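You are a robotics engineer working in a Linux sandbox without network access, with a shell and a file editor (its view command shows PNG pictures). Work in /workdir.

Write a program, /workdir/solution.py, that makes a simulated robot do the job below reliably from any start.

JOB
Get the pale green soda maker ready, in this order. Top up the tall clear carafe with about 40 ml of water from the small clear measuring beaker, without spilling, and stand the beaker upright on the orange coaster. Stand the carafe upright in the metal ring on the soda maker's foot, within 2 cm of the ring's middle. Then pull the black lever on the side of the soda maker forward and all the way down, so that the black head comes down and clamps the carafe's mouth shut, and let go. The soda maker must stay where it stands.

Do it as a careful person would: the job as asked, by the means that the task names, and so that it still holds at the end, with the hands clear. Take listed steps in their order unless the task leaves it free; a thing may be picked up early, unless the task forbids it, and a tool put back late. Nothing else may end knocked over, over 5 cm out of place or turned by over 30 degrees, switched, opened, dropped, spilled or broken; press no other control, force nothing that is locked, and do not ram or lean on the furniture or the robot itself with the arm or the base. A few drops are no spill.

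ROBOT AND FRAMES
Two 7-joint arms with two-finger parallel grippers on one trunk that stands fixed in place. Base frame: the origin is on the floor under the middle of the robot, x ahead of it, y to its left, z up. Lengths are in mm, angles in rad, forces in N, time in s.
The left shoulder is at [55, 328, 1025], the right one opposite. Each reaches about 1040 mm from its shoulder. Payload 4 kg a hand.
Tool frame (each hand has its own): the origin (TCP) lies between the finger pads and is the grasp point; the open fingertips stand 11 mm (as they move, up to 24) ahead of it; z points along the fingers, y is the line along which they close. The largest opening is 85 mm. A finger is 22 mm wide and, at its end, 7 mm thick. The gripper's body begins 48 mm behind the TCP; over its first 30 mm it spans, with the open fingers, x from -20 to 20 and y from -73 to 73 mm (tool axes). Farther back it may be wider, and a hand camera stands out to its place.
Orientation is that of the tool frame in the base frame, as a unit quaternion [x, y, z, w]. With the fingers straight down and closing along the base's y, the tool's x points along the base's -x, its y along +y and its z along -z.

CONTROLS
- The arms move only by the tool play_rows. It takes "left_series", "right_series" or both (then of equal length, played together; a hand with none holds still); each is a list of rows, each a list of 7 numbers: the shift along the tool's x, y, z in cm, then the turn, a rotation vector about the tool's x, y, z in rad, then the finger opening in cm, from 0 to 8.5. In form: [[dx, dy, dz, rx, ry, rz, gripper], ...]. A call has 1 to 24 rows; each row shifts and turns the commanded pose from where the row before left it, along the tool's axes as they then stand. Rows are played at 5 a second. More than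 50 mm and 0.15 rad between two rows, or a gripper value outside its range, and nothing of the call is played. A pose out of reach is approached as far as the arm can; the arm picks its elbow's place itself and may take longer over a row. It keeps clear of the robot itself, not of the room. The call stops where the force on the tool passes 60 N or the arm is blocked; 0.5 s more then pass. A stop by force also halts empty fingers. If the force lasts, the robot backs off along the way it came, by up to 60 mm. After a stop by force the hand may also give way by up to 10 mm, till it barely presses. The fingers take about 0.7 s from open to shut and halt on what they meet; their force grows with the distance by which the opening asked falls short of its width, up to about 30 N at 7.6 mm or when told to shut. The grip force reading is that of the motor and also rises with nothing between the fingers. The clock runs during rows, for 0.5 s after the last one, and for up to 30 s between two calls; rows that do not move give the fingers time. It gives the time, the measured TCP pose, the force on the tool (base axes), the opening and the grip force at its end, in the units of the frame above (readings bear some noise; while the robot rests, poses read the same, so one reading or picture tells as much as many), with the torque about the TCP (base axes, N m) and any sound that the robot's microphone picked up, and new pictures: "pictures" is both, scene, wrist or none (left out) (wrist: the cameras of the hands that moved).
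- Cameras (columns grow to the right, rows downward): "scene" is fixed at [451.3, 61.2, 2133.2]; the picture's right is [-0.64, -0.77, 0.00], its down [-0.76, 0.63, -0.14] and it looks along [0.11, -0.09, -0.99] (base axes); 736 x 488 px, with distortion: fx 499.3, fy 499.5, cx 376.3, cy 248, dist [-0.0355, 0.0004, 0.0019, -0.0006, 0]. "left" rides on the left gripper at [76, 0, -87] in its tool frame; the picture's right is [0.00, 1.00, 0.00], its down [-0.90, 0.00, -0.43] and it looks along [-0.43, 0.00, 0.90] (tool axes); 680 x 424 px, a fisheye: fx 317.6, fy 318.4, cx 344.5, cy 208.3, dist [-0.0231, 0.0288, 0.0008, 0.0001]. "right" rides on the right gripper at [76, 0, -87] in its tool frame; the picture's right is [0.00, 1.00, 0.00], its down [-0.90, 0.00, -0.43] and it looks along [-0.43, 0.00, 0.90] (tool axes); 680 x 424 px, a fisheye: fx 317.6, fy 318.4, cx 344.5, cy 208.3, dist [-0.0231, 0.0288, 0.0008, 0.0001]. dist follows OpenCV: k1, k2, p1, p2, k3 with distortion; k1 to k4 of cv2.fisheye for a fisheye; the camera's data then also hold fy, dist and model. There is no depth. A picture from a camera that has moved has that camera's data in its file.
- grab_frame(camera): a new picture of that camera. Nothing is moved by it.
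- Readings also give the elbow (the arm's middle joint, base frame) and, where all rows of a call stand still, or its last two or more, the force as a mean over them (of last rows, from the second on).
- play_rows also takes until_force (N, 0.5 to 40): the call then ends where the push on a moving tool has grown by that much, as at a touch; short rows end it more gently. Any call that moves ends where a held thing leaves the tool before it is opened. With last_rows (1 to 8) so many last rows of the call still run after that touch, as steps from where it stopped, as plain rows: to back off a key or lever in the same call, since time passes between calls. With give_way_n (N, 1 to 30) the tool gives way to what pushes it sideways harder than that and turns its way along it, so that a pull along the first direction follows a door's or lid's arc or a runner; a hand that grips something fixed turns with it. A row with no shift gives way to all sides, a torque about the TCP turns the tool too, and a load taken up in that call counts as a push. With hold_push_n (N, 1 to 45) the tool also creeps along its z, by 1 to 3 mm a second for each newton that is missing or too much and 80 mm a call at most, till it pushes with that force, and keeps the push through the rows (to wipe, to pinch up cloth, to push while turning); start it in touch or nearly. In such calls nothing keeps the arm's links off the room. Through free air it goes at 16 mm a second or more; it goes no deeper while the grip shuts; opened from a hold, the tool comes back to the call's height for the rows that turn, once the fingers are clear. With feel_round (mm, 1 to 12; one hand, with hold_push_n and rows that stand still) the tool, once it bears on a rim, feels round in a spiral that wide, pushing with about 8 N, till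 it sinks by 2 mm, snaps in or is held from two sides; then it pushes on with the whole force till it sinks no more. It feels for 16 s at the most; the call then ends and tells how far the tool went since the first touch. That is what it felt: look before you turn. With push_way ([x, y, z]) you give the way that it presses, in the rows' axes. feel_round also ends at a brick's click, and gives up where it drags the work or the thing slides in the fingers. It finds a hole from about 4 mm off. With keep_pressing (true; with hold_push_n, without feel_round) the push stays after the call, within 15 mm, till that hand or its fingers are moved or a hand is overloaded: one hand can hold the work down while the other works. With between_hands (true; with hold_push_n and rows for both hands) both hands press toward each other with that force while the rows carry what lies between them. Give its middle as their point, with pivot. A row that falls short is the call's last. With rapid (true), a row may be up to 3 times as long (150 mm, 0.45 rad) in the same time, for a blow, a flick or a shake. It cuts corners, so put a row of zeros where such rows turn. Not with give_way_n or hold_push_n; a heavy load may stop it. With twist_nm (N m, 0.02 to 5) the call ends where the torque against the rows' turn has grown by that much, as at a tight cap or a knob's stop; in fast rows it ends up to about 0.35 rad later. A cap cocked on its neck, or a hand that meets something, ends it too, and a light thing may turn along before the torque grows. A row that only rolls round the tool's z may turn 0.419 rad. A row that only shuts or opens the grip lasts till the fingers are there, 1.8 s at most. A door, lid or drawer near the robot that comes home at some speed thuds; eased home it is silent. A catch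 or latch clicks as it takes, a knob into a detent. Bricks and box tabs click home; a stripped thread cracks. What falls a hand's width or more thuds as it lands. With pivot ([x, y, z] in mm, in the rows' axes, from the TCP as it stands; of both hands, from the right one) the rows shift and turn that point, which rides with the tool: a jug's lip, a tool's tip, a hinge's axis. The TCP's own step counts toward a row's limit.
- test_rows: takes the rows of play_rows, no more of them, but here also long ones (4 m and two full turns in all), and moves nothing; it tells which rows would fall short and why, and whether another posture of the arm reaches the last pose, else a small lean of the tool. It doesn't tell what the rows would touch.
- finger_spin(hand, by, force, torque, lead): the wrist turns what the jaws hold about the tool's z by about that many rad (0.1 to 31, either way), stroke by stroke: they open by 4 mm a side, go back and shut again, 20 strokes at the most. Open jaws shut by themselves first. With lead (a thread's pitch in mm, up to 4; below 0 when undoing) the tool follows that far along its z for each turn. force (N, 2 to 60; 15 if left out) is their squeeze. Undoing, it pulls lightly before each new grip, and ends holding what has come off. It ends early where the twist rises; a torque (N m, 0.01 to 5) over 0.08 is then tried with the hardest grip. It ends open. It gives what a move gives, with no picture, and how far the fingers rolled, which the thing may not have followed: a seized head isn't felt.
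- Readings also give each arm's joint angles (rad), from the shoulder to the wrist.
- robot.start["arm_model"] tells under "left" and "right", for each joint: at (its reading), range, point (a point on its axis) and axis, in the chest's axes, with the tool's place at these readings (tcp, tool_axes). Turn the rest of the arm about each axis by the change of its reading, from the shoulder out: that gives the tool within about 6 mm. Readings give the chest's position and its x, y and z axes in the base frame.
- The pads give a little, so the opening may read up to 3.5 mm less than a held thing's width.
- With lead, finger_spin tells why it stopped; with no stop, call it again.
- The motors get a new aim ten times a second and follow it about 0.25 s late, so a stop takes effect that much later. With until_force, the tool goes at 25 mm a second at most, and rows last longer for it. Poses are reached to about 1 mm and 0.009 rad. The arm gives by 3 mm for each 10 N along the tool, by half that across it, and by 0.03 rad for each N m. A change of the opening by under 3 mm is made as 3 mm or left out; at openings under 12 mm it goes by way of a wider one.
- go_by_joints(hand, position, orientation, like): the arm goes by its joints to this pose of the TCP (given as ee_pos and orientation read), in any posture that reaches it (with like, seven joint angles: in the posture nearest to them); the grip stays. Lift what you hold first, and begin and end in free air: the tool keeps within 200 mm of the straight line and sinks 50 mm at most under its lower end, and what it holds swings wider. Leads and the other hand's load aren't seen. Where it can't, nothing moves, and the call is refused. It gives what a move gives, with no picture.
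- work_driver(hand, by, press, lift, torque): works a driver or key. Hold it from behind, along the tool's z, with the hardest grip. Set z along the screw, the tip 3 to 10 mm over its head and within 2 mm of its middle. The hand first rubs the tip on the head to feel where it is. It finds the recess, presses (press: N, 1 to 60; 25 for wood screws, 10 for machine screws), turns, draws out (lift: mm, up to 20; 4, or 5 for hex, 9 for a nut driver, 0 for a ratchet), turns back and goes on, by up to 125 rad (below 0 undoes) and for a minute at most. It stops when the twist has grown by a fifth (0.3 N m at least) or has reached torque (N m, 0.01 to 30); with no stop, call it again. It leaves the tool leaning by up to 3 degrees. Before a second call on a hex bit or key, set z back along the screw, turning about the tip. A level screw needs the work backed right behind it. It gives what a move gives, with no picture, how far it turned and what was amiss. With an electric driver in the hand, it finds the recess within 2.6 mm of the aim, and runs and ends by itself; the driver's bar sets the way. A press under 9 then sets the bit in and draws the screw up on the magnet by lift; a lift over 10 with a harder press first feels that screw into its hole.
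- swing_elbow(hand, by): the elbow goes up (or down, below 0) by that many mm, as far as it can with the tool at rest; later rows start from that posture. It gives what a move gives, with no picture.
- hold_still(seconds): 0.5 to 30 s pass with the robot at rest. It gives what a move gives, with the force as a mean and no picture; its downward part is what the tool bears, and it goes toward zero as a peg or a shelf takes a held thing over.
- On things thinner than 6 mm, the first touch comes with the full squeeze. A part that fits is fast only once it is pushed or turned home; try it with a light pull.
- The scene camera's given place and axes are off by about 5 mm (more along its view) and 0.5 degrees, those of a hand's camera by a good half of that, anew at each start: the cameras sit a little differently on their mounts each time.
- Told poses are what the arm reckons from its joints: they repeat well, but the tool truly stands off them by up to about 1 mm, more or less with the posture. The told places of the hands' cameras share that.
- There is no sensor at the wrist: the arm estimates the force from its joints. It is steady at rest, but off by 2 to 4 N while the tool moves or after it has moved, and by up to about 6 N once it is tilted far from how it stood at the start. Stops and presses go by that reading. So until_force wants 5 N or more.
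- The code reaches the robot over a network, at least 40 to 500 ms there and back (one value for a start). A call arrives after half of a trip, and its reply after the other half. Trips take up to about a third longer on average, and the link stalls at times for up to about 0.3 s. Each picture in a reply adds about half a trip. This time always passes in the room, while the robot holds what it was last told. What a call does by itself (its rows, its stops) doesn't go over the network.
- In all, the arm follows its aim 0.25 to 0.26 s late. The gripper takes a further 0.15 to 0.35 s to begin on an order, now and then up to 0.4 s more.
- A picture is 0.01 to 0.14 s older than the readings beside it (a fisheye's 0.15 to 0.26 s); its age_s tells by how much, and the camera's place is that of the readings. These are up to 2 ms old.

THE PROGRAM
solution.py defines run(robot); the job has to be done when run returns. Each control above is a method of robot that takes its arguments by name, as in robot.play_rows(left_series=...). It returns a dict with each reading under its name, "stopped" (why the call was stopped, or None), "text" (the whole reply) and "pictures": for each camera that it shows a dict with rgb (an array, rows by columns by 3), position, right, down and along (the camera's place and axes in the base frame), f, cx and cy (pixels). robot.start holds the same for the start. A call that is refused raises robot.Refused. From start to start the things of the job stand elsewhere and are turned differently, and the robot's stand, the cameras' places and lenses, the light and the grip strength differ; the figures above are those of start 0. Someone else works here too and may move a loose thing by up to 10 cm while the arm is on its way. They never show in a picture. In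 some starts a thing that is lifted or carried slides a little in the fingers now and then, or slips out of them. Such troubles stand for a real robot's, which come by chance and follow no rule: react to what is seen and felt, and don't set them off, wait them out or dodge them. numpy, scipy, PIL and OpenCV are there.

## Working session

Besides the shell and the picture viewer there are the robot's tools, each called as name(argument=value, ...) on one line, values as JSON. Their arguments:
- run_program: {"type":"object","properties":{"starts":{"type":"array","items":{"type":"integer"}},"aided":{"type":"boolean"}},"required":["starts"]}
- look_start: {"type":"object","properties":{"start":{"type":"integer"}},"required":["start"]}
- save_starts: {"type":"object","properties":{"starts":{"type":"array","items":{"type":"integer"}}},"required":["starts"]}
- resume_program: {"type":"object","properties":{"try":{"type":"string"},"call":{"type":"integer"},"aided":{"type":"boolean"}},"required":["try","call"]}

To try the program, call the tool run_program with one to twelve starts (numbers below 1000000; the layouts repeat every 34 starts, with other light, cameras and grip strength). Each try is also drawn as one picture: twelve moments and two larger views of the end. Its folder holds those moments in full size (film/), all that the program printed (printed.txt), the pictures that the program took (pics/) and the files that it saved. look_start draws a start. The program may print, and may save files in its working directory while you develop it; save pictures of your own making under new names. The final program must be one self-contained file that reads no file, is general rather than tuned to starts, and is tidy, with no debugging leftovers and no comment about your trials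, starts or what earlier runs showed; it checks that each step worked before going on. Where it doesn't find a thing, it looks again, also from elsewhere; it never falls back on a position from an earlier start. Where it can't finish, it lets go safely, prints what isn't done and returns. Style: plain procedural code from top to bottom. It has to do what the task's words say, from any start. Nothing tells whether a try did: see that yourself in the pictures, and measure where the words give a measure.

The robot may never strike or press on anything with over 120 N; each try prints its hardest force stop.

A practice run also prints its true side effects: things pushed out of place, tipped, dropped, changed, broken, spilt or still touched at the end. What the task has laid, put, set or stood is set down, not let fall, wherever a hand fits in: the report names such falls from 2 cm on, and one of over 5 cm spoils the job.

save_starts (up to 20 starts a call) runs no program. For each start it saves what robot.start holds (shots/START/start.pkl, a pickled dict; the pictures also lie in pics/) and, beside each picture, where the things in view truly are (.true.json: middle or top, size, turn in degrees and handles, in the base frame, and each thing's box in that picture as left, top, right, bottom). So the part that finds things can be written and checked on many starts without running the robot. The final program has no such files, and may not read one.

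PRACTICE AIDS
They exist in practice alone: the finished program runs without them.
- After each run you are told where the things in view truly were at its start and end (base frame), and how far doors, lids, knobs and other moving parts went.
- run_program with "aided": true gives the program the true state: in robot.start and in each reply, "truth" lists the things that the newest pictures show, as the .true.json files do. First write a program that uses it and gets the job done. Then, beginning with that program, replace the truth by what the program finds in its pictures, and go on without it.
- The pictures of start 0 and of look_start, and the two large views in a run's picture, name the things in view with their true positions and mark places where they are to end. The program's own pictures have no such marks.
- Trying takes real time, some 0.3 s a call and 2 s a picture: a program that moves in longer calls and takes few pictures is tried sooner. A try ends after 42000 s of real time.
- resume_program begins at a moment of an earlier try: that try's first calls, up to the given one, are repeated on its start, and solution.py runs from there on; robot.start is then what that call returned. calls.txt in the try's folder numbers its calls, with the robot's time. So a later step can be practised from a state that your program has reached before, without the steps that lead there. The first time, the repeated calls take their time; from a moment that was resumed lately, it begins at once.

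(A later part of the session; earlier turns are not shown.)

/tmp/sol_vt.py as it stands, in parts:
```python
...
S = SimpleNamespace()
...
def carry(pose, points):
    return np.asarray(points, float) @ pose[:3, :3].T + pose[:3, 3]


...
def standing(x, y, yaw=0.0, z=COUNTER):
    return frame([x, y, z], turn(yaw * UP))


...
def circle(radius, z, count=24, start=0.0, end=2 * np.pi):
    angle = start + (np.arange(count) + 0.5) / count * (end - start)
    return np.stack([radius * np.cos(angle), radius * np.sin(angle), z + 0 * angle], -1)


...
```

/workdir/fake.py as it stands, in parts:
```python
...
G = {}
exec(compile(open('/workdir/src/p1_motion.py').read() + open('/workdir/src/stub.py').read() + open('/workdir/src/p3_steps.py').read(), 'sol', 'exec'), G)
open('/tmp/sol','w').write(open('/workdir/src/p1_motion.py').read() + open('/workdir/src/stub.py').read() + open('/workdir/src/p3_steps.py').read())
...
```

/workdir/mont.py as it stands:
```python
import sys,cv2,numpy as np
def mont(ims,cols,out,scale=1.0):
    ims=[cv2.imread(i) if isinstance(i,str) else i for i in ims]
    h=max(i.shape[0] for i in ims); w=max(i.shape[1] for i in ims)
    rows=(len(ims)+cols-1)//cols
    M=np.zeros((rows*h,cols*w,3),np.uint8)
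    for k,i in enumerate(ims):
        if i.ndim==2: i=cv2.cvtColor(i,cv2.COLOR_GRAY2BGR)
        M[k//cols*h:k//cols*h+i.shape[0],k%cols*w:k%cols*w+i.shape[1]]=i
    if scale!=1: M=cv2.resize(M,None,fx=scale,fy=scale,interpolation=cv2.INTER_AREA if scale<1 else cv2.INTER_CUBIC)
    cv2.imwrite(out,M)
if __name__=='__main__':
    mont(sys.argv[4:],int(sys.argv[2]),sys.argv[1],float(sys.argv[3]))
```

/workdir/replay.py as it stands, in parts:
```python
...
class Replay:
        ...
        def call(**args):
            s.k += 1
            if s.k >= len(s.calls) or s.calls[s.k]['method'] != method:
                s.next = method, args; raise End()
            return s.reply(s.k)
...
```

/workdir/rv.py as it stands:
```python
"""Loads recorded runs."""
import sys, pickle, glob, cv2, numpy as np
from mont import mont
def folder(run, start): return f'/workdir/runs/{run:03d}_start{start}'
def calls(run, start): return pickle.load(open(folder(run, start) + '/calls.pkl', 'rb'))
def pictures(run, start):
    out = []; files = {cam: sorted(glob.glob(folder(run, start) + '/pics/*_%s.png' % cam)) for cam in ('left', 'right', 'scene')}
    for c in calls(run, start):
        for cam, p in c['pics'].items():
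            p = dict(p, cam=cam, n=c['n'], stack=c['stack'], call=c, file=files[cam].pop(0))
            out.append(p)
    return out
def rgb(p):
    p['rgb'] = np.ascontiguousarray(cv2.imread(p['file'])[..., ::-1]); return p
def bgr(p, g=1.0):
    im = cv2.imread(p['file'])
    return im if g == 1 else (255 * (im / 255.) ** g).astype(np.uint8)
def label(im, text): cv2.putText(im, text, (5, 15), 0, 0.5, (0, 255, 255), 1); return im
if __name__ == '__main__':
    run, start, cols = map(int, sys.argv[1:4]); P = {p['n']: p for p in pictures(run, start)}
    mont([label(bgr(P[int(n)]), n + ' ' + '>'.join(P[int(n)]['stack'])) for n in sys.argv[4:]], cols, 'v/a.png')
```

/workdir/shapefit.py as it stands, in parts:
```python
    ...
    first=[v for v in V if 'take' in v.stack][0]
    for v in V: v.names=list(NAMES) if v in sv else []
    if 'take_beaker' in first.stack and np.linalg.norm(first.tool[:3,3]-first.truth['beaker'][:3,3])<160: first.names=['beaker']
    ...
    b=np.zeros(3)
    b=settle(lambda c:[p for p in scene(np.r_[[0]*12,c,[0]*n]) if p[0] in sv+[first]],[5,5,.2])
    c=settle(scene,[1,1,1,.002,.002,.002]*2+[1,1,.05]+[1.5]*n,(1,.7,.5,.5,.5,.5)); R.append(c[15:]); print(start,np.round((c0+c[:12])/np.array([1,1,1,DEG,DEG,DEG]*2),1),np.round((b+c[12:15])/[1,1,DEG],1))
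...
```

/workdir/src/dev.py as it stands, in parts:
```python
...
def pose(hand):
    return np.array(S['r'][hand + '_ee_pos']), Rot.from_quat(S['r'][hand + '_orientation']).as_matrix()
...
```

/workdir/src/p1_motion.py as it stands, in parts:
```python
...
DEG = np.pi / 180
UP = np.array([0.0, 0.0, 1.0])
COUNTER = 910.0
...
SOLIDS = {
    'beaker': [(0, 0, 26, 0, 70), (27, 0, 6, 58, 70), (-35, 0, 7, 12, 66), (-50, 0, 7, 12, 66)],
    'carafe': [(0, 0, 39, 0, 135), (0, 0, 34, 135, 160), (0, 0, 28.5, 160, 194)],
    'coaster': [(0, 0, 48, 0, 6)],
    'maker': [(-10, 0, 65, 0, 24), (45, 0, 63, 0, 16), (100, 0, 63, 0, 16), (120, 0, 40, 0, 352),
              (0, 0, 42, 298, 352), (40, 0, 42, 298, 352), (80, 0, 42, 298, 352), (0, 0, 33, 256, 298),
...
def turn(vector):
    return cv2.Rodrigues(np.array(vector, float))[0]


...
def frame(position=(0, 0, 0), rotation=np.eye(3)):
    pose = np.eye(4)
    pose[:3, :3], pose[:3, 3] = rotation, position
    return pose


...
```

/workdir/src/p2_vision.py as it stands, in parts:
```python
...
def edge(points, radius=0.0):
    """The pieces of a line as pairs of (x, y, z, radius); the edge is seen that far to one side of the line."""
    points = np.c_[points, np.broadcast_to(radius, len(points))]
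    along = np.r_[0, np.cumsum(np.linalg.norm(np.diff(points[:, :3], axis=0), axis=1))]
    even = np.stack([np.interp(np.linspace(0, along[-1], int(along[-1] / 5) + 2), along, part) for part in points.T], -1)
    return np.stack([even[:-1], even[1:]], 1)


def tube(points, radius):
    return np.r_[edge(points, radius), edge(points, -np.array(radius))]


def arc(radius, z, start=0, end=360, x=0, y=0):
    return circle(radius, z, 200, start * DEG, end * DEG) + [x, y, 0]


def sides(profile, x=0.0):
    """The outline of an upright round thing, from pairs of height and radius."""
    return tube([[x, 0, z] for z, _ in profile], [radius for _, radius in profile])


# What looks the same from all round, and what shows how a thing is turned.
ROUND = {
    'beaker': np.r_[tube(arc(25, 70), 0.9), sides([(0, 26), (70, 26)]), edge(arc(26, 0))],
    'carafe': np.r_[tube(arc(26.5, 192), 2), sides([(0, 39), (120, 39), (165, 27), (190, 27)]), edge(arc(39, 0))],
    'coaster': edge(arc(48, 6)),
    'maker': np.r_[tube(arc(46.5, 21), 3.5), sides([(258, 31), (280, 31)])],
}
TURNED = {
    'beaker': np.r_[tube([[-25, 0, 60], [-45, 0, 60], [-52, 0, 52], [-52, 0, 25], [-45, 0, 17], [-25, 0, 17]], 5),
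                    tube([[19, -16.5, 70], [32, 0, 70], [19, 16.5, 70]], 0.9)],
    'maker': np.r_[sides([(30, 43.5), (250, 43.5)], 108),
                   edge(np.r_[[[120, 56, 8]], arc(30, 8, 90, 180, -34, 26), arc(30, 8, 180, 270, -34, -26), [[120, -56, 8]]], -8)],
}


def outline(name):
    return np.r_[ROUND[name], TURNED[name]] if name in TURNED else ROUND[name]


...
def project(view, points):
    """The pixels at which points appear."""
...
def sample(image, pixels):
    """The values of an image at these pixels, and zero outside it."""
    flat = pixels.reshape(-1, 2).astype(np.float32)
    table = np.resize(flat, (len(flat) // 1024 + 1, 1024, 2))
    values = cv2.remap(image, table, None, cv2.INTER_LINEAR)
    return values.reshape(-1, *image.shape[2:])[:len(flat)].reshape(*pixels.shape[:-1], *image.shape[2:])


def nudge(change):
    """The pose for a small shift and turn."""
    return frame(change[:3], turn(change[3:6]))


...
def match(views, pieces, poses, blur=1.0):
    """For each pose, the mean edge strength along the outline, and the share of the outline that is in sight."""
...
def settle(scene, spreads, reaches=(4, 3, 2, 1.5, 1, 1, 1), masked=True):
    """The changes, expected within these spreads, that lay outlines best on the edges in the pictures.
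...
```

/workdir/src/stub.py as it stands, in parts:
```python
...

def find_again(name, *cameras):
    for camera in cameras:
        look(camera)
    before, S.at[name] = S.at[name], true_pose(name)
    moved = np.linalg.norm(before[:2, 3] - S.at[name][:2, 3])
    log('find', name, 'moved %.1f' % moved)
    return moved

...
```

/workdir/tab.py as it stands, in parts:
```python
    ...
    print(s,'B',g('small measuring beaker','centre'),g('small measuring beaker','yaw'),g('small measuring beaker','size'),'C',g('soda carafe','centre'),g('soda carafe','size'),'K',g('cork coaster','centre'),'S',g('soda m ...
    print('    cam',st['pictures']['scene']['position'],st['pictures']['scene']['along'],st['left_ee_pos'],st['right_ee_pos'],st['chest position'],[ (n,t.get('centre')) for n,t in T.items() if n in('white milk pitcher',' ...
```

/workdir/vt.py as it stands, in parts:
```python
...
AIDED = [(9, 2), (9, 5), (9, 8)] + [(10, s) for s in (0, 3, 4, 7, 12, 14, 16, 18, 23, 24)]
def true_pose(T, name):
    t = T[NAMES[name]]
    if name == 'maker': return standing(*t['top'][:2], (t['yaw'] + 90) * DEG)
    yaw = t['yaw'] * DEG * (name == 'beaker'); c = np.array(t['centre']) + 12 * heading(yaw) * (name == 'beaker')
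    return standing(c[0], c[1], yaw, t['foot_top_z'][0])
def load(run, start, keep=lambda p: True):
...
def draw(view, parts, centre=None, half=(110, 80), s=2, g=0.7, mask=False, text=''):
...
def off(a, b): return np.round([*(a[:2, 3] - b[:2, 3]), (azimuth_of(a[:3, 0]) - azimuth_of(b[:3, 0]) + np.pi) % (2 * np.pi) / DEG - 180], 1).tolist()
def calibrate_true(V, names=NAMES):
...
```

View /workdir/v/a.png

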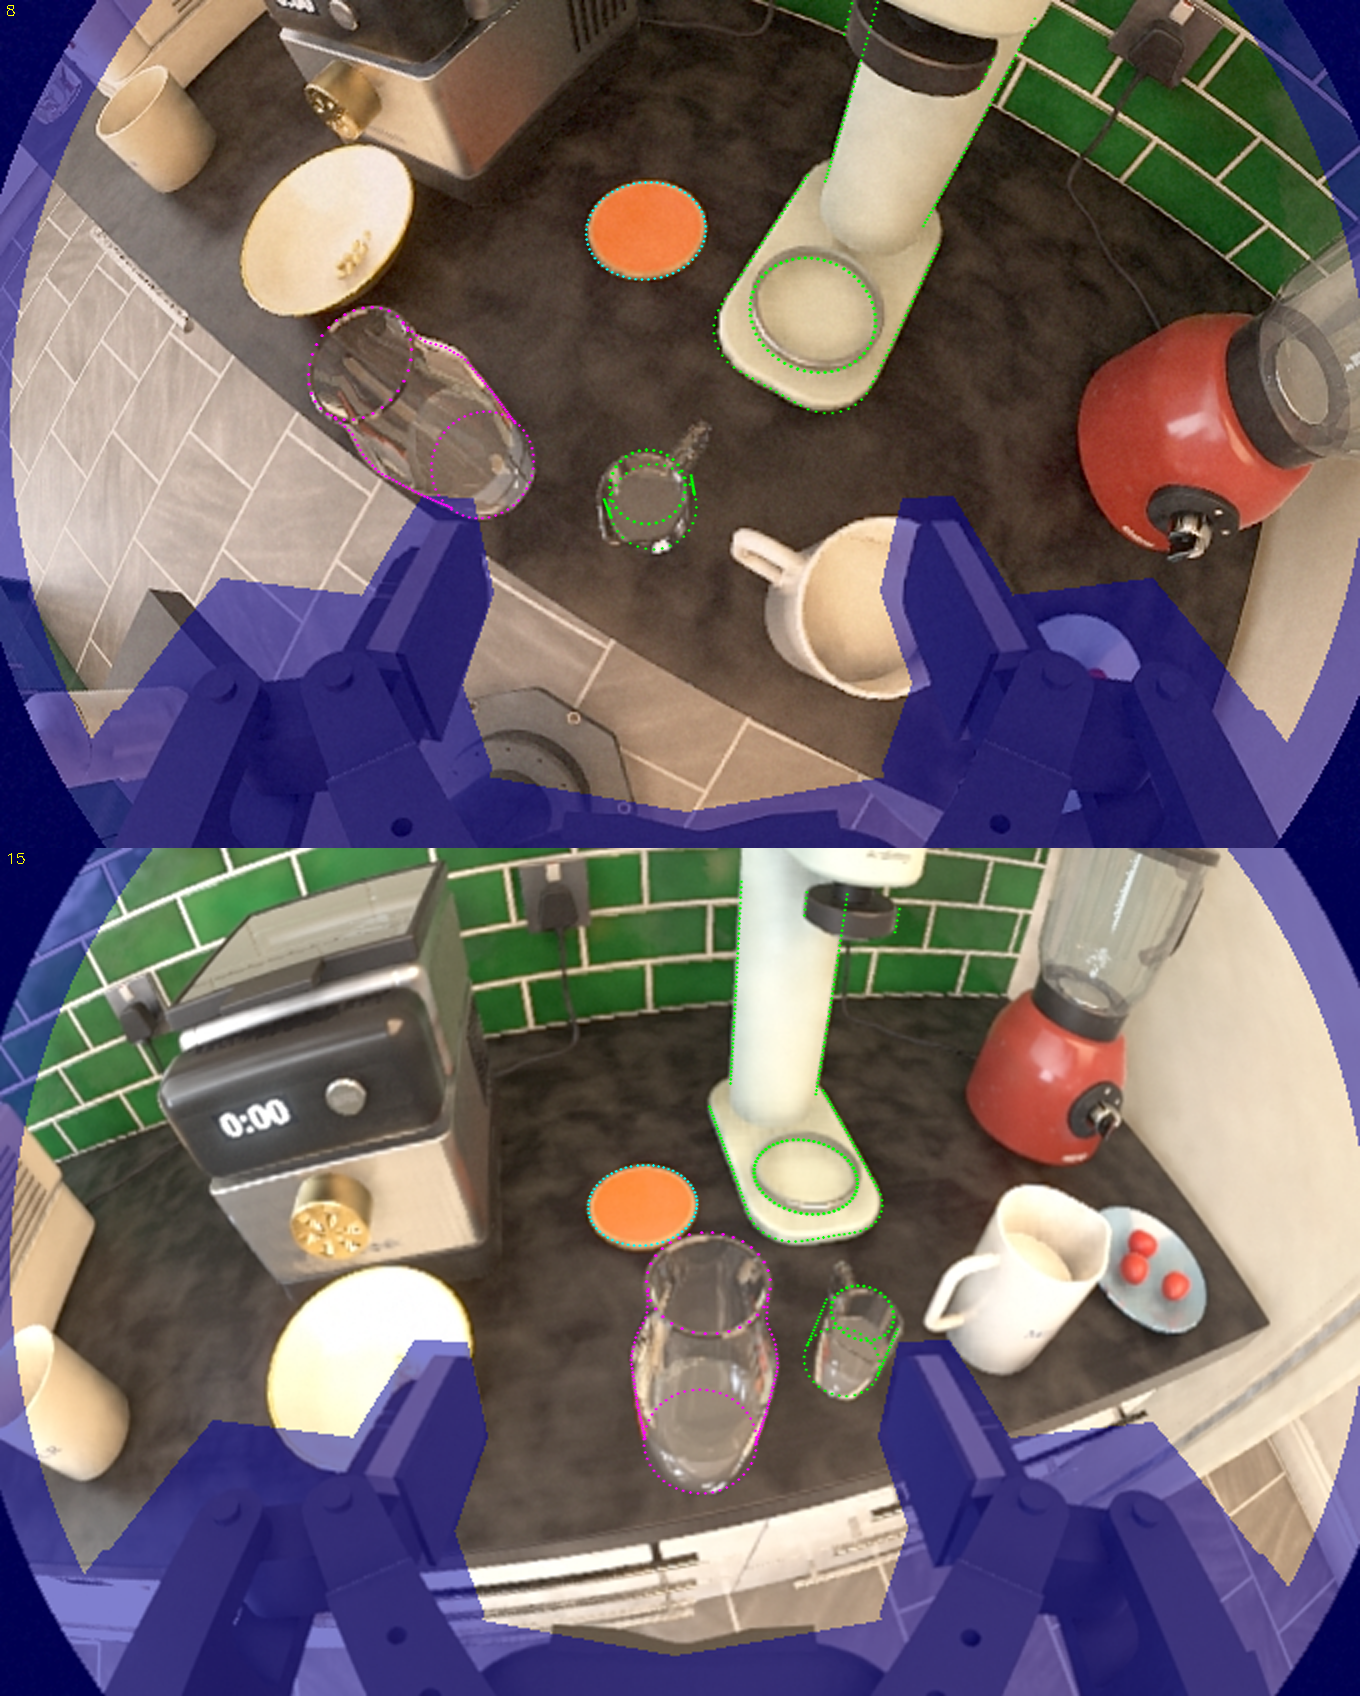

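```bash
cd /workdir; sed -i 's/if p\[0\] in sv+\[first\]\]/if p[0].n<=first.n]/; s/if v in sv else/if "survey" in v.stack else/' shapefit.py; python shapefit.py
```

```text
2 [-3.1 -0.7 -0.2 -0.6  0.2 -0.2 -0.3  1.5 -8.3  0.2 -0.1 -0.1] [7.7 1.1 0.3]
5 [ 2.2  1.3 -2.4  0.1  0.1  0.2 -2.2  0.6 -5.9  0.1  0.2 -0.1] [ 8.2 -0.7 -0.4]
8 [-1.9  0.5 -3.1 -0.4  0.5  0.2  2.5 -0.3 -8.6  0.1  0.1  0.2] [ 6.9 -0.8  0.4]
0 [-2.4 -1.6 -3.1 -0.3 -0.1 -0.1  0.7  3.5 -3.1  0.1  0.4 -0.3] [ 7.1  0.5 -0.3]
3 [ 2.8  0.9 -2.7  0.1  0.3 -0.   0.1 -0.2  7.4  0.2 -0.  -0.1] [ 7.7 -0.8 -1.1]
4 [ 0.5  0.5 -0.3 -0.1  0.5 -0.   1.8 -1.3  0.6 -0.2  0.1  0.2] [ 7.6 -0.8 -1.2]
7 [-2.3  0.8  4.3  0.1  0.2 -0.4  0.   5.9 -0.1  0.3  0.6  0. ] [ 7.3 -1.  -2.4]
12 [ 0.6  2.6 -3.1  0.1 -0.  -0.1 -3.7  0.6  1.3 -0.   0.3 -0.5] [ 8.2  0.  -2.7]
14 [ 2.1 -1.  -1.5  0.1  0.4  0.3  0.2  2.6  5.8 -0.1 -0.   0.1] [ 8.6 -0.3  0.6]
16 [-3.2  1.   0.3 -0.2  0.3  0.3  2.3 -1.6 -1.  -0.1  0.3  0.1] [ 7.4 -0.8 -0.8]
18 [ 2.8 -0.3 -6.5  0.2  0.4  0.1 -1.3  2.  -0.6  0.   0.3 -0.3] [ 7.6 -1.  -1. ]
23 [ 1.4  0.7 -2.3 -0.1  0.  -0.1 -2.1  3.3 -1.2 -0.   0.7  0.1] [8.1 1.9 0.2]
24 [-2.8  2.4 -4.8  0.2  0.  -0.  -0.3 -0.8  3.9  0.2  0.4 -0. ] [ 8.3  0.1 -0.8]
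beaker handle top x z [ 1.07 -1.4 ] [0.67 1.08]
beaker handle back x t [-0.53  0.03] [1.64 1.08]
beaker spout [1.68] [0.81]
beaker rim r z t [ 1.17  0.   -2.79] [0.6 0.  1.1]
beaker sides lo hi [0.5  0.67] [0.79 0.79]
beaker base r z [0.54 4.31] [0.45 1.81]
carafe lip r z t [ 0.35  2.06 -2.48] [0.12 0.75 1.23]
carafe sides 0 60 120 145 165 190 [0.56 0.73 0.78 1.96 0.7  0.97] [0.66 0.34 0.65 1.44 0.4  0.32]
carafe base r z [0.36 6.61] [0.38 0.4 ]
coaster r [0.71] [0.26]
maker ring r z t [ 0.58 -0.71  3.66] [0.16 0.59 0.55]
maker cup r [0.13] [0.19]
maker col x r [-0.39  0.06] [0.26 0.14]
maker foot x w z t [ 6.01 -4.49  1.05  3.58] [0.65 0.45 0.64 0.49]
```

View /workdir/v/a.png

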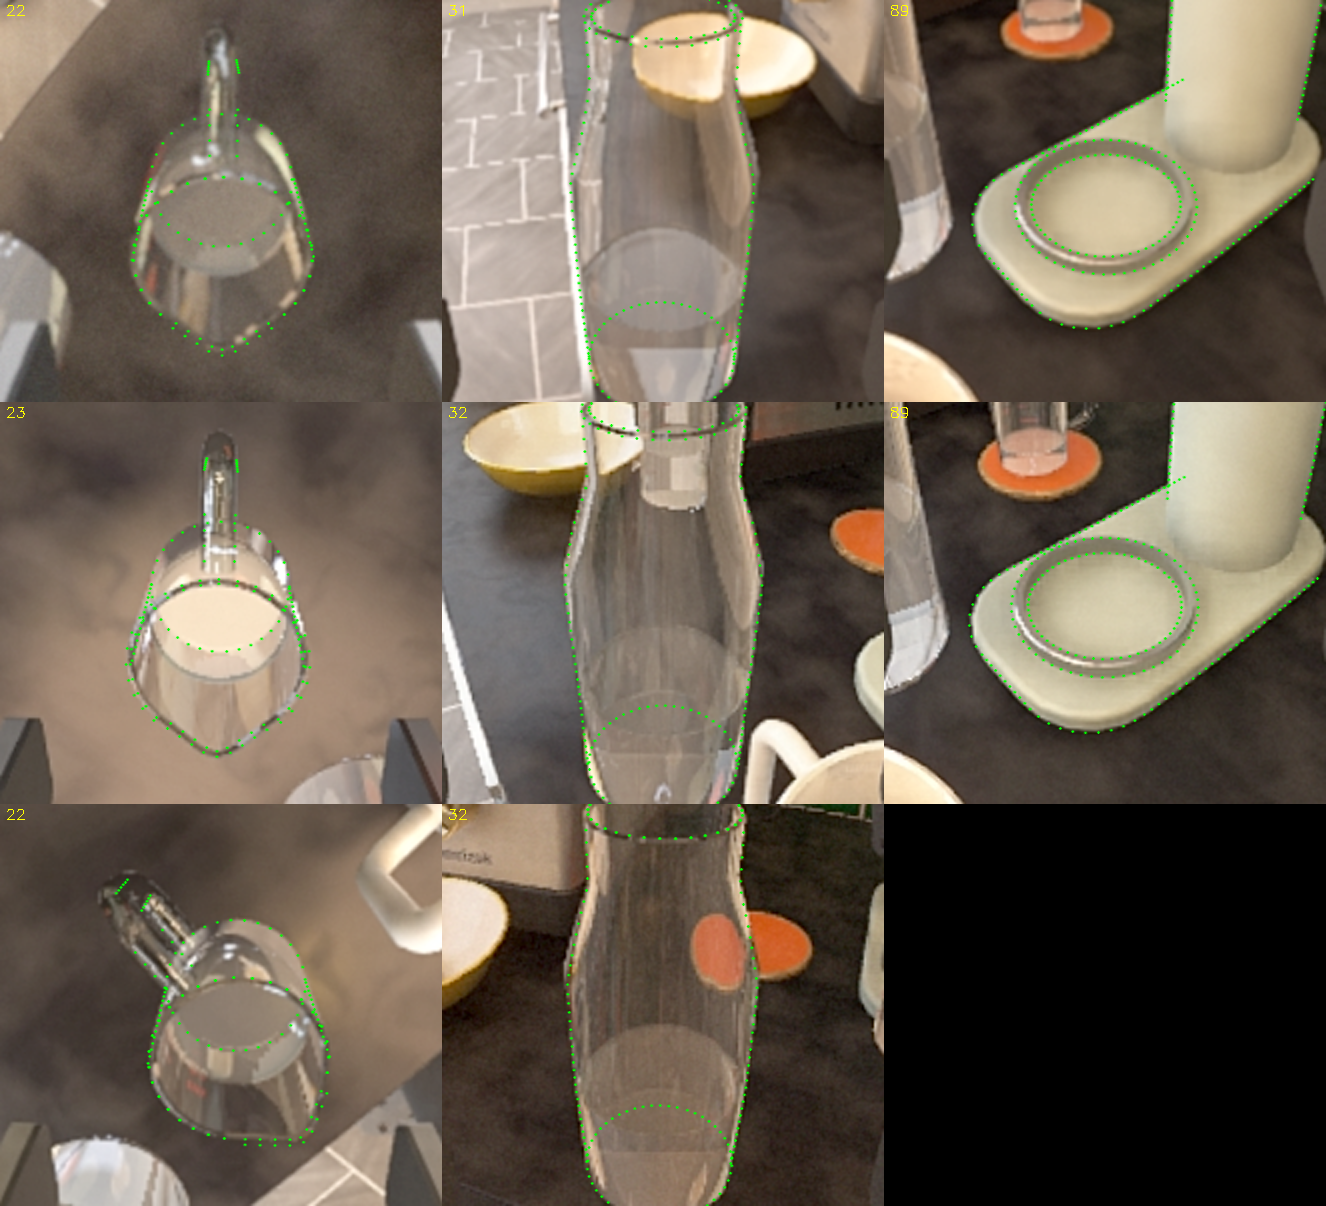

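```bash
cd /workdir; sed -i 's/+ 12 \* heading(yaw)/+ 19.5 * heading(yaw)/' vt.py src/stub.py; python - <<'EOF'
from vt import *
def rectv(v,pose,ex,ey,o,xr,yr,s=5,edges=False):
    xs=np.arange(xr[0],xr[1],1/s); ys=np.arange(yr[1],yr[0],-1/s)
    P=carry(pose,np.array(o,float)+xs[None,:,None]*np.array(ex)+ys[:,None,None]*np.array(ey))
    return sample(np.linalg.norm(v.edges,axis=2).astype(np.float32) if edges else v.rgb[...,::-1].copy(),project(v,P))
def grid(im,xr,yr,s=5):
    im=np.ascontiguousarray(im.clip(0,255).astype(np.uint8))
    if im.ndim==2: im=cv2.cvtColor(im,cv2.COLOR_GRAY2BGR)
    for x in range(xr[0],xr[1],10):
        cv2.putText(im,str(x),((x-xr[0])*s-8,im.shape[0]-4),0,0.35,(0,255,255),1)
        for y in range(yr[0],yr[1],10): cv2.circle(im,((x-xr[0])*s,(yr[1]-y)*s),1,(0,255,255),-1)
    for y in range(yr[0],yr[1],10): cv2.putText(im,str(y),(0,(yr[1]-y)*s+4),0,0.35,(0,255,255),1)
    return im
side=[];top=[];best=[]
for run,start in AIDED:
    V=load(run,start,lambda p:p['cam']!='scene' and p['n']>0 and ('survey' in p['stack'] or 'find_again' in p['stack']))
    sv=[v for v in V if 'survey' in v.stack]; c0=calibrate_true(sv,['carafe','coaster','maker'])
    for v in V:
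        v.pose=v.told@nudge(S.mount[v.camera])
        if v.call['held']=='beaker': continue
        T=v.truth['beaker']; d=carry(np.linalg.inv(T),v.pose[:3,3])-[0,0,40]; r=np.linalg.norm(d)
        if not sample(np.float32(v.clear),project(v,T[:3,3]+[0,0,40]))>.9: continue
        if abs(d[1])/r>.45 and r<480:
            side.append(rectv(v,T,[1,0,0],[0,0,1],[0,0,0],(-80,50),(-10,90),edges=True)); best.append((r*r/abs(d[1]),rectv(v,T,[1,0,0],[0,0,1],[0,0,0],(-80,50),(-10,90))))
        if r<260 and d[2]/r>.6:
            c=settle(lambda c:[(v,outline('beaker'),T@standing(*c,0))],[2,2,.03],(2,1,1)); T=T@standing(*c,0)
            top.append(rectv(v,T,[1,0,0],[0,1,0],[0,0,70],(-80,50),(-50,50),edges=True))
best.sort(key=lambda a:a[0]); print(len(side),len(top))
mont([grid(np.mean(side,0)*260,(-80,50),(-10,90)),grid(np.mean(top,0)*200,(-80,50),(-50,50))]+[grid(255*(b[1]/255)**.7,(-80,50),(-10,90)) for b in best[:2]],2,'v/a.png')
EOF
```

```text
Traceback (most recent call last):
  File "<stdin>", line 22, in <module>
  File "/tmp/sol_vt.py", line 417, in sample
    return values.reshape(-1, *image.shape[2:])[:len(flat)].reshape(*pixels.shape[:-1], *image.shape[2:])
           ~~~~~~~~~~~~~~~~~~~~~~~~~~~~~~~~~~~~~~~~~~~~~~~~~~~~~~~~^^^^^^^^^^^^^^^^^^^^^^^^^^^^^^^^^^^^^^
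TypeError: reshape() takes exactly 1 argument (0 given)
```

```bash
cd /workdir; sed -i 's/\.reshape(\*pixels.shape\[:-1\], \*image.shape\[2:\])/.reshape(pixels.shape[:-1] + image.shape[2:])/' src/p2_vision.py; cat >> vt.py <<'EOF'
def rectv(v,pose,ex,ey,o,xr,yr,s=5,edges=False):
    xs=np.arange(xr[0],xr[1],1/s); ys=np.arange(yr[1],yr[0],-1/s)
    P=carry(pose,np.array(o,float)+xs[None,:,None]*np.array(ex)+ys[:,None,None]*np.array(ey))
    return sample(np.linalg.norm(v.edges,axis=2).astype(np.float32) if edges else v.rgb[...,::-1].copy(),project(v,P))
def grid(im,xr,yr,s=5):
    im=np.ascontiguousarray(im.clip(0,255).astype(np.uint8))
    if im.ndim==2: im=cv2.cvtColor(im,cv2.COLOR_GRAY2BGR)
    for x in range(xr[0],xr[1],10):
        cv2.putText(im,str(x),((x-xr[0])*s-8,im.shape[0]-4),0,0.35,(0,255,255),1)
        for y in range(yr[0],yr[1],10): cv2.circle(im,((x-xr[0])*s,(yr[1]-y)*s),1,(0,255,255),-1)
    for y in range(yr[0],yr[1],10): cv2.putText(im,str(y),(0,(yr[1]-y)*s+4),0,0.35,(0,255,255),1)
    return im
EOF
python - <<'EOF'
from vt import *
side=[];top=[];best=[]
for run,start in AIDED:
    V=load(run,start,lambda p:p['cam']!='scene' and p['n']>0 and ('survey' in p['stack'] or 'find_again' in p['stack']))
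    sv=[v for v in V if 'survey' in v.stack]; c0=calibrate_true(sv,['carafe','coaster','maker'])
    for v in V:
        v.pose=v.told@nudge(S.mount[v.camera])
        if v.call['held']=='beaker': continue
        T=v.truth['beaker']; d=carry(np.linalg.inv(T),v.pose[:3,3])-[0,0,40]; r=np.linalg.norm(d)
        if not sample(np.float32(v.clear),project(v,T[:3,3]+[0,0,40]))>.9: continue
        if abs(d[1])/r>.45 and r<480:
            side.append(rectv(v,T,[1,0,0],[0,0,1],[0,0,0],(-80,50),(-10,90),edges=True)); best.append((r*r/abs(d[1]),rectv(v,T,[1,0,0],[0,0,1],[0,0,0],(-80,50),(-10,90))))
        if r<260 and d[2]/r>.6:
            c=settle(lambda c:[(v,outline('beaker'),T@standing(*c,0))],[2,2,.03],(2,1,1)); T=T@standing(*c,0)
            top.append(rectv(v,T,[1,0,0],[0,1,0],[0,0,70],(-80,50),(-50,50),edges=True))
best.sort(key=lambda a:a[0]); print(len(side),len(top))
mont([grid(np.mean(side,0)*260,(-80,50),(-10,90)),grid(np.mean(top,0)*200,(-80,50),(-50,50))]+[grid(255*(b[1]/255)**.7,(-80,50),(-10,90)) for b in best[:2]],2,'v/a.png')
EOF
```

```text
16 34
```

View /workdir/v/a.png

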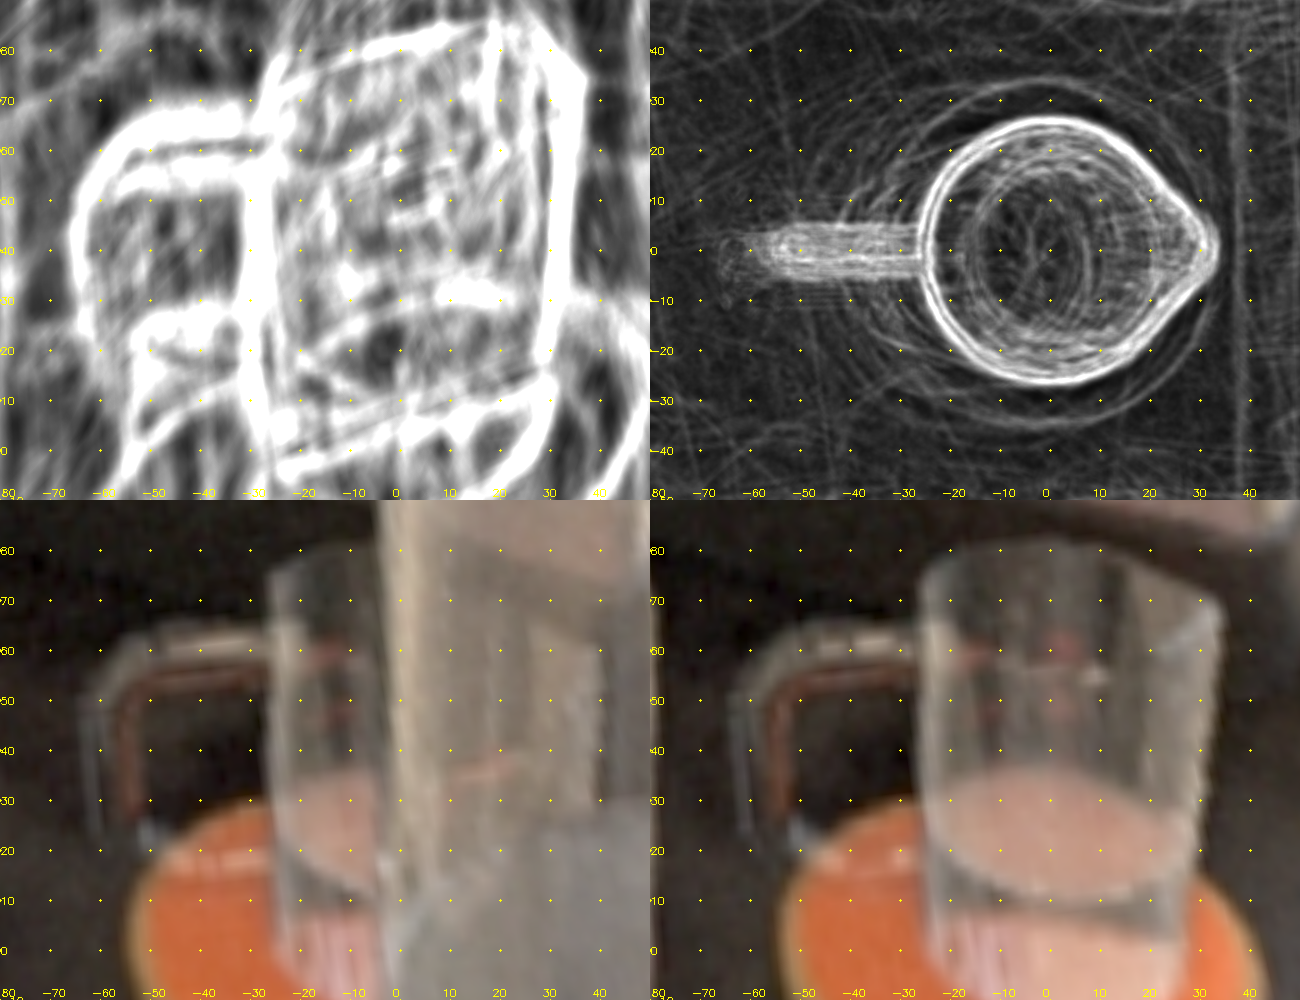

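```bash
cd /workdir; python - <<'EOF'
s=open('src/p2_vision.py').read()
a=s.index('# What looks the same'); b=s.index('def outline(')
s=s[:a]+'''# What looks the same from all round, and what shows how a thing is turned.
ROUND = {
    'beaker': np.r_[tube(arc(25.3, 70), 0.8), sides([(4, 26.3), (70, 26.3)]), edge(arc(26.3, 4))],
    'carafe': np.r_[tube(arc(26.9, 193.5), 1.3), sides([(6, 39.5), (122, 39.7), (145, 34.3), (165, 27.7), (190, 28)]),
                    edge(arc(39.4, 6.5))],
    'coaster': edge(arc(48.7, 6)),
    'maker': np.r_[tube(arc(47, 20.3), 4.6), sides([(258, 31), (280, 31)])],
}
TURNED = {
    'beaker': np.r_[tube([[-x, 0, z] for x, z in ((27, 60), (48, 60), (56, 56), (59, 48), (59, 28), (52, 19), (27, 17))], 5.5),
                    tube([[17, -19, 70], [31, -3.5, 69.5], [31, 3.5, 69.5], [17, 19, 70]], 0.8)],
    'maker': np.r_[sides([(30, 43.5), (250, 43.5)], 107),
                   edge(np.r_[[[100, 51.5, 9]], arc(30, 9, 90, 180, -28, 21.5),
                              arc(30, 9, 180, 270, -28, -21.5), [[100, -51.5, 9]]], -11.6)],
}


'''+s[b:]
s+='''

# ---------------------------------------------------------------- finding things

def shifted(pose, change):
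    """A standing pose, moved along the counter and turned."""
    return frame([*change[:2], 0]) @ pose @ frame(rotation=turn(change[2] * UP))


def fit(name, views, pose, spread=3.0):
    """The standing pose near this one that fits the pictures best, and how well it does."""
    if name in TURNED:
        turns = pose @ np.array([standing(0, 0, yaw, 0) for yaw in np.arange(0, 360, 3) * DEG])
        pose = turns[match(views, TURNED[name], turns, 2)[0].argmax()]
    pose = shifted(pose, settle(lambda change: [(view, outline(name), shifted(pose, change)) for view in views],
                                [spread, spread, 0.05], (3, 2, 1.5, 1, 1)))
    return pose, match(views, outline(name), pose)[0]


def search(name, views, middle, reach):
    """The best fit of a thing within reach of a place, at the same height."""
    offsets = np.arange(-reach, reach + 1, 5.0)
    poses = np.tile(frame(middle), (len(offsets), len(offsets), 1, 1))
    poses[..., 0, 3] += offsets[:, None]
    poses[..., 1, 3] += offsets
    scores = match(views, ROUND[name][::3], poses, 2)[0]
    peaks = (scores == ndimage.maximum_filter(scores, 5))
    likely = poses[peaks][np.argsort(-scores[peaks])[:6]]
    S.dbg = [fit(name, views, pose) for pose in likely], np.sort(-scores[peaks])[:6]
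    return max(S.dbg[0], key=lambda found: found[1])


def calibrate(views):
    """Finds how the hands' cameras sit on their mounts, together with the places of the things found so far."""
    def scene(change):
        for view in views:
            view.pose = view.told @ nudge(S.mount[view.camera] + change[:12].reshape(2, 6)[int(view.camera == 'right')])
        return [(view, outline(name), shifted(pose, change[12 + 3 * k:]))
                for view in views for k, (name, pose) in enumerate(S.at.items())]

    change = settle(scene, [3, 3, 3, 0.005, 0.005, 0.005] * 2 + [5, 5, 0.05] * len(S.at))
    scene(change)
    S.at = {name: shifted(pose, change[12 + 3 * k:]) for k, (name, pose) in enumerate(S.at.items())}
    S.mount.update(left=S.mount['left'] + change[:6], right=S.mount['right'] + change[6:12])
'''
open('src/p2_vision.py','w').write(s)
s=open('src/p1_motion.py').read()
s=s.replace("(-35, 0, 7, 12, 66), (-50, 0, 7, 12, 66)]","(-33, 0, 7, 12, 66), (-46, 0, 7, 12, 66), (-58, 0, 7, 12, 66)]").replace("(120, 0, 40, 0, 352)","(107, 0, 44, 0, 352)")
open('src/p1_motion.py','w').write(s)
EOF
cat > t_search.py <<'EOF'
from vt import *
for run,start in AIDED[int(sys.argv[1])::2]:
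    V=load(run,start,lambda p:p['cam']!='scene' and 'survey' in p['stack']); T=V[-1].truth; S.at={}; t=time.time(); line=[]
    for name in ('coaster','maker','carafe','beaker'):
        S.at[name],sc=search(name,V,[680,0,COUNTER],300)
        others=[f[1] for f in S.dbg[0] if np.linalg.norm(f[0][:2,3]-S.at[name][:2,3])>10]
        line.append('%s %.2f/%.2f c%.2f/%.2f'%(name[:3],sc,max(others+[0]),*-S.dbg[1][:2]))
        if name in('maker','beaker'): calibrate(V)
    print(start,'%.0fs'%(time.time()-t),' '.join(line),[off(S.at[n],T[n])[:3 if n in TURNED else 2] for n in S.at],flush=True)
EOF
export OMP_NUM_THREADS=1 OPENBLAS_NUM_THREADS=1; python t_search.py 0 > /tmp/a & python t_search.py 1 > /tmp/b; wait; cat /tmp/a /tmp/b
```

```text
2 14s coa 1.06/0.68 c0.77/0.63 mak 0.84/0.29 c0.65/0.45 car 0.59/0.25 c0.41/0.24 bea 0.48/0.28 c0.39/0.25 [[0.4, 0.6], [1.8, 0.6, 0.1], [2.1, 0.8], [3.0, 1.3, 1.3]]
8 13s coa 0.98/0.62 c0.66/0.58 mak 0.87/0.30 c0.58/0.43 car 0.73/0.29 c0.55/0.23 bea 0.53/0.28 c0.37/0.25 [[-2.9, 1.9], [-0.8, 2.9, 0.3], [0.8, 2.2], [-0.6, 1.9, 0.5]]
3 13s coa 1.14/0.94 c0.83/0.79 mak 0.81/0.32 c0.65/0.41 car 0.67/0.27 c0.44/0.23 bea 0.43/0.27 c0.34/0.22 [[-4.4, -0.8], [-2.9, -1.2, 0.2], [-2.9, -1.0], [-3.6, -0.5, -0.4]]
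7 13s coa 1.10/0.71 c0.85/0.62 mak 0.73/0.32 c0.62/0.52 car 0.60/0.33 c0.45/0.28 bea 0.40/0.23 c0.30/0.19 [[1.1, 2.3], [2.4, 3.1, -0.2], [3.7, 1.7], [4.9, 3.2, 0.5]]
14 12s coa 1.27/0.82 c0.90/0.72 mak 0.77/0.23 c0.62/0.42 car 0.59/0.25 c0.42/0.22 bea 0.41/0.28 c0.29/0.24 [[-3.4, 1.6], [-1.5, 2.1, 0.3], [-1.8, 0.7], [-3.2, 1.4, 0.2]]
18 12s coa 1.36/0.86 c0.87/0.77 mak 0.79/0.25 c0.64/0.42 car 0.65/0.28 c0.46/0.25 bea 0.42/0.22 c0.32/0.18 [[-2.4, 2.1], [-1.1, 2.2, 0.1], [-1.3, 1.0], [-1.8, 2.6, -0.6]]
24 12s coa 1.36/0.76 c0.91/0.68 mak 1.01/0.29 c0.68/0.52 car 0.65/0.25 c0.49/0.24 bea 0.39/0.22 c0.30/0.21 [[-6.0, 1.3], [-3.3, 0.6, 0.4], [-2.6, -0.8], [-1.8, -1.6, -0.9]]
5 13s coa 1.32/0.90 c0.95/0.77 mak 1.01/0.26 c0.71/0.45 car 0.56/0.25 c0.40/0.20 bea 0.42/0.24 c0.32/0.18 [[-3.0, 0.7], [-1.6, 1.3, -0.1], [-0.9, 1.2], [-0.0, 0.9, -2.1]]
0 13s coa 1.14/0.70 c0.86/0.64 mak 0.73/0.35 c0.66/0.53 car 0.58/0.24 c0.44/0.21 bea 0.43/0.25 c0.35/0.21 [[-6.5, 3.0], [-4.2, 3.5, 0.0], [-3.5, 2.5], [-3.2, 1.2, -0.5]]
4 13s coa 1.45/0.89 c0.93/0.74 mak 1.12/0.39 c0.70/0.51 car 0.62/0.28 c0.43/0.23 bea 0.43/0.25 c0.34/0.25 [[-1.7, -0.7], [-0.6, -0.2, -0.1], [0.8, -0.2], [0.1, 1.0, -0.7]]
12 13s coa 1.48/0.91 c0.95/0.75 mak 1.06/0.32 c0.69/0.46 car 0.61/0.26 c0.43/0.22 bea 0.44/0.25 c0.35/0.21 [[-2.6, -0.3], [0.2, 0.3, 0.5], [-0.4, -1.3], [-0.3, -1.3, -1.0]]
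16 12s coa 0.92/0.70 c0.72/0.62 mak 0.87/0.32 c0.61/0.47 car 0.64/0.27 c0.49/0.23 bea 0.47/0.27 c0.38/0.24 [[-3.7, -4.5], [-2.2, -4.0, 0.1], [-0.6, -5.0], [-2.0, -4.0, -0.3]]
23 13s coa 1.31/0.74 c0.88/0.63 mak 0.86/0.35 c0.63/0.57 car 0.64/0.26 c0.48/0.22 bea 0.44/0.25 c0.32/0.23 [[-3.8, 2.1], [-1.3, 3.2, 0.1], [0.8, 2.7], [1.7, 3.3, 0.1]]
```

```bash
cd /workdir; python - <<'EOF'
from vt import *
ims=[]
F=np.concatenate([edge(np.array(p)*[1,s,1]) for s in (1,-1) for p in ([[11,42.5,-25],[11,42.5,11]],[[11,49.5,-25],[11,49.5,11]],[[11,42.5,11],[11,49.5,11]],[[11,42.5,11],[-11,42.5,11]],[[-11,42.5,11],[-11,42.5,-25]])])
for run,start in AIDED[3:6]:
    V=load(run,start,lambda p:p['cam']!='scene' and 'survey' in p['stack']); calibrate_true(V)
    v=V[2]; r=v.call['reply']; C=rv.calls(run,start); 
    Tt=[c['reply'] for c in C[:v.n] if 'right_ee_pos' in c['reply']][-1]; T=frame(Tt['right_ee_pos'],Rotation.from_quat(Tt['right_orientation']).as_matrix())
    for s in (-1,1): ims.append(draw(v,[(F,T)],carry(T,[0,46*s,-15]),(80,60),4,g=.6))
mont(ims,2,'v/a.png',0.9)
EOF
```

```text
(no output)
```

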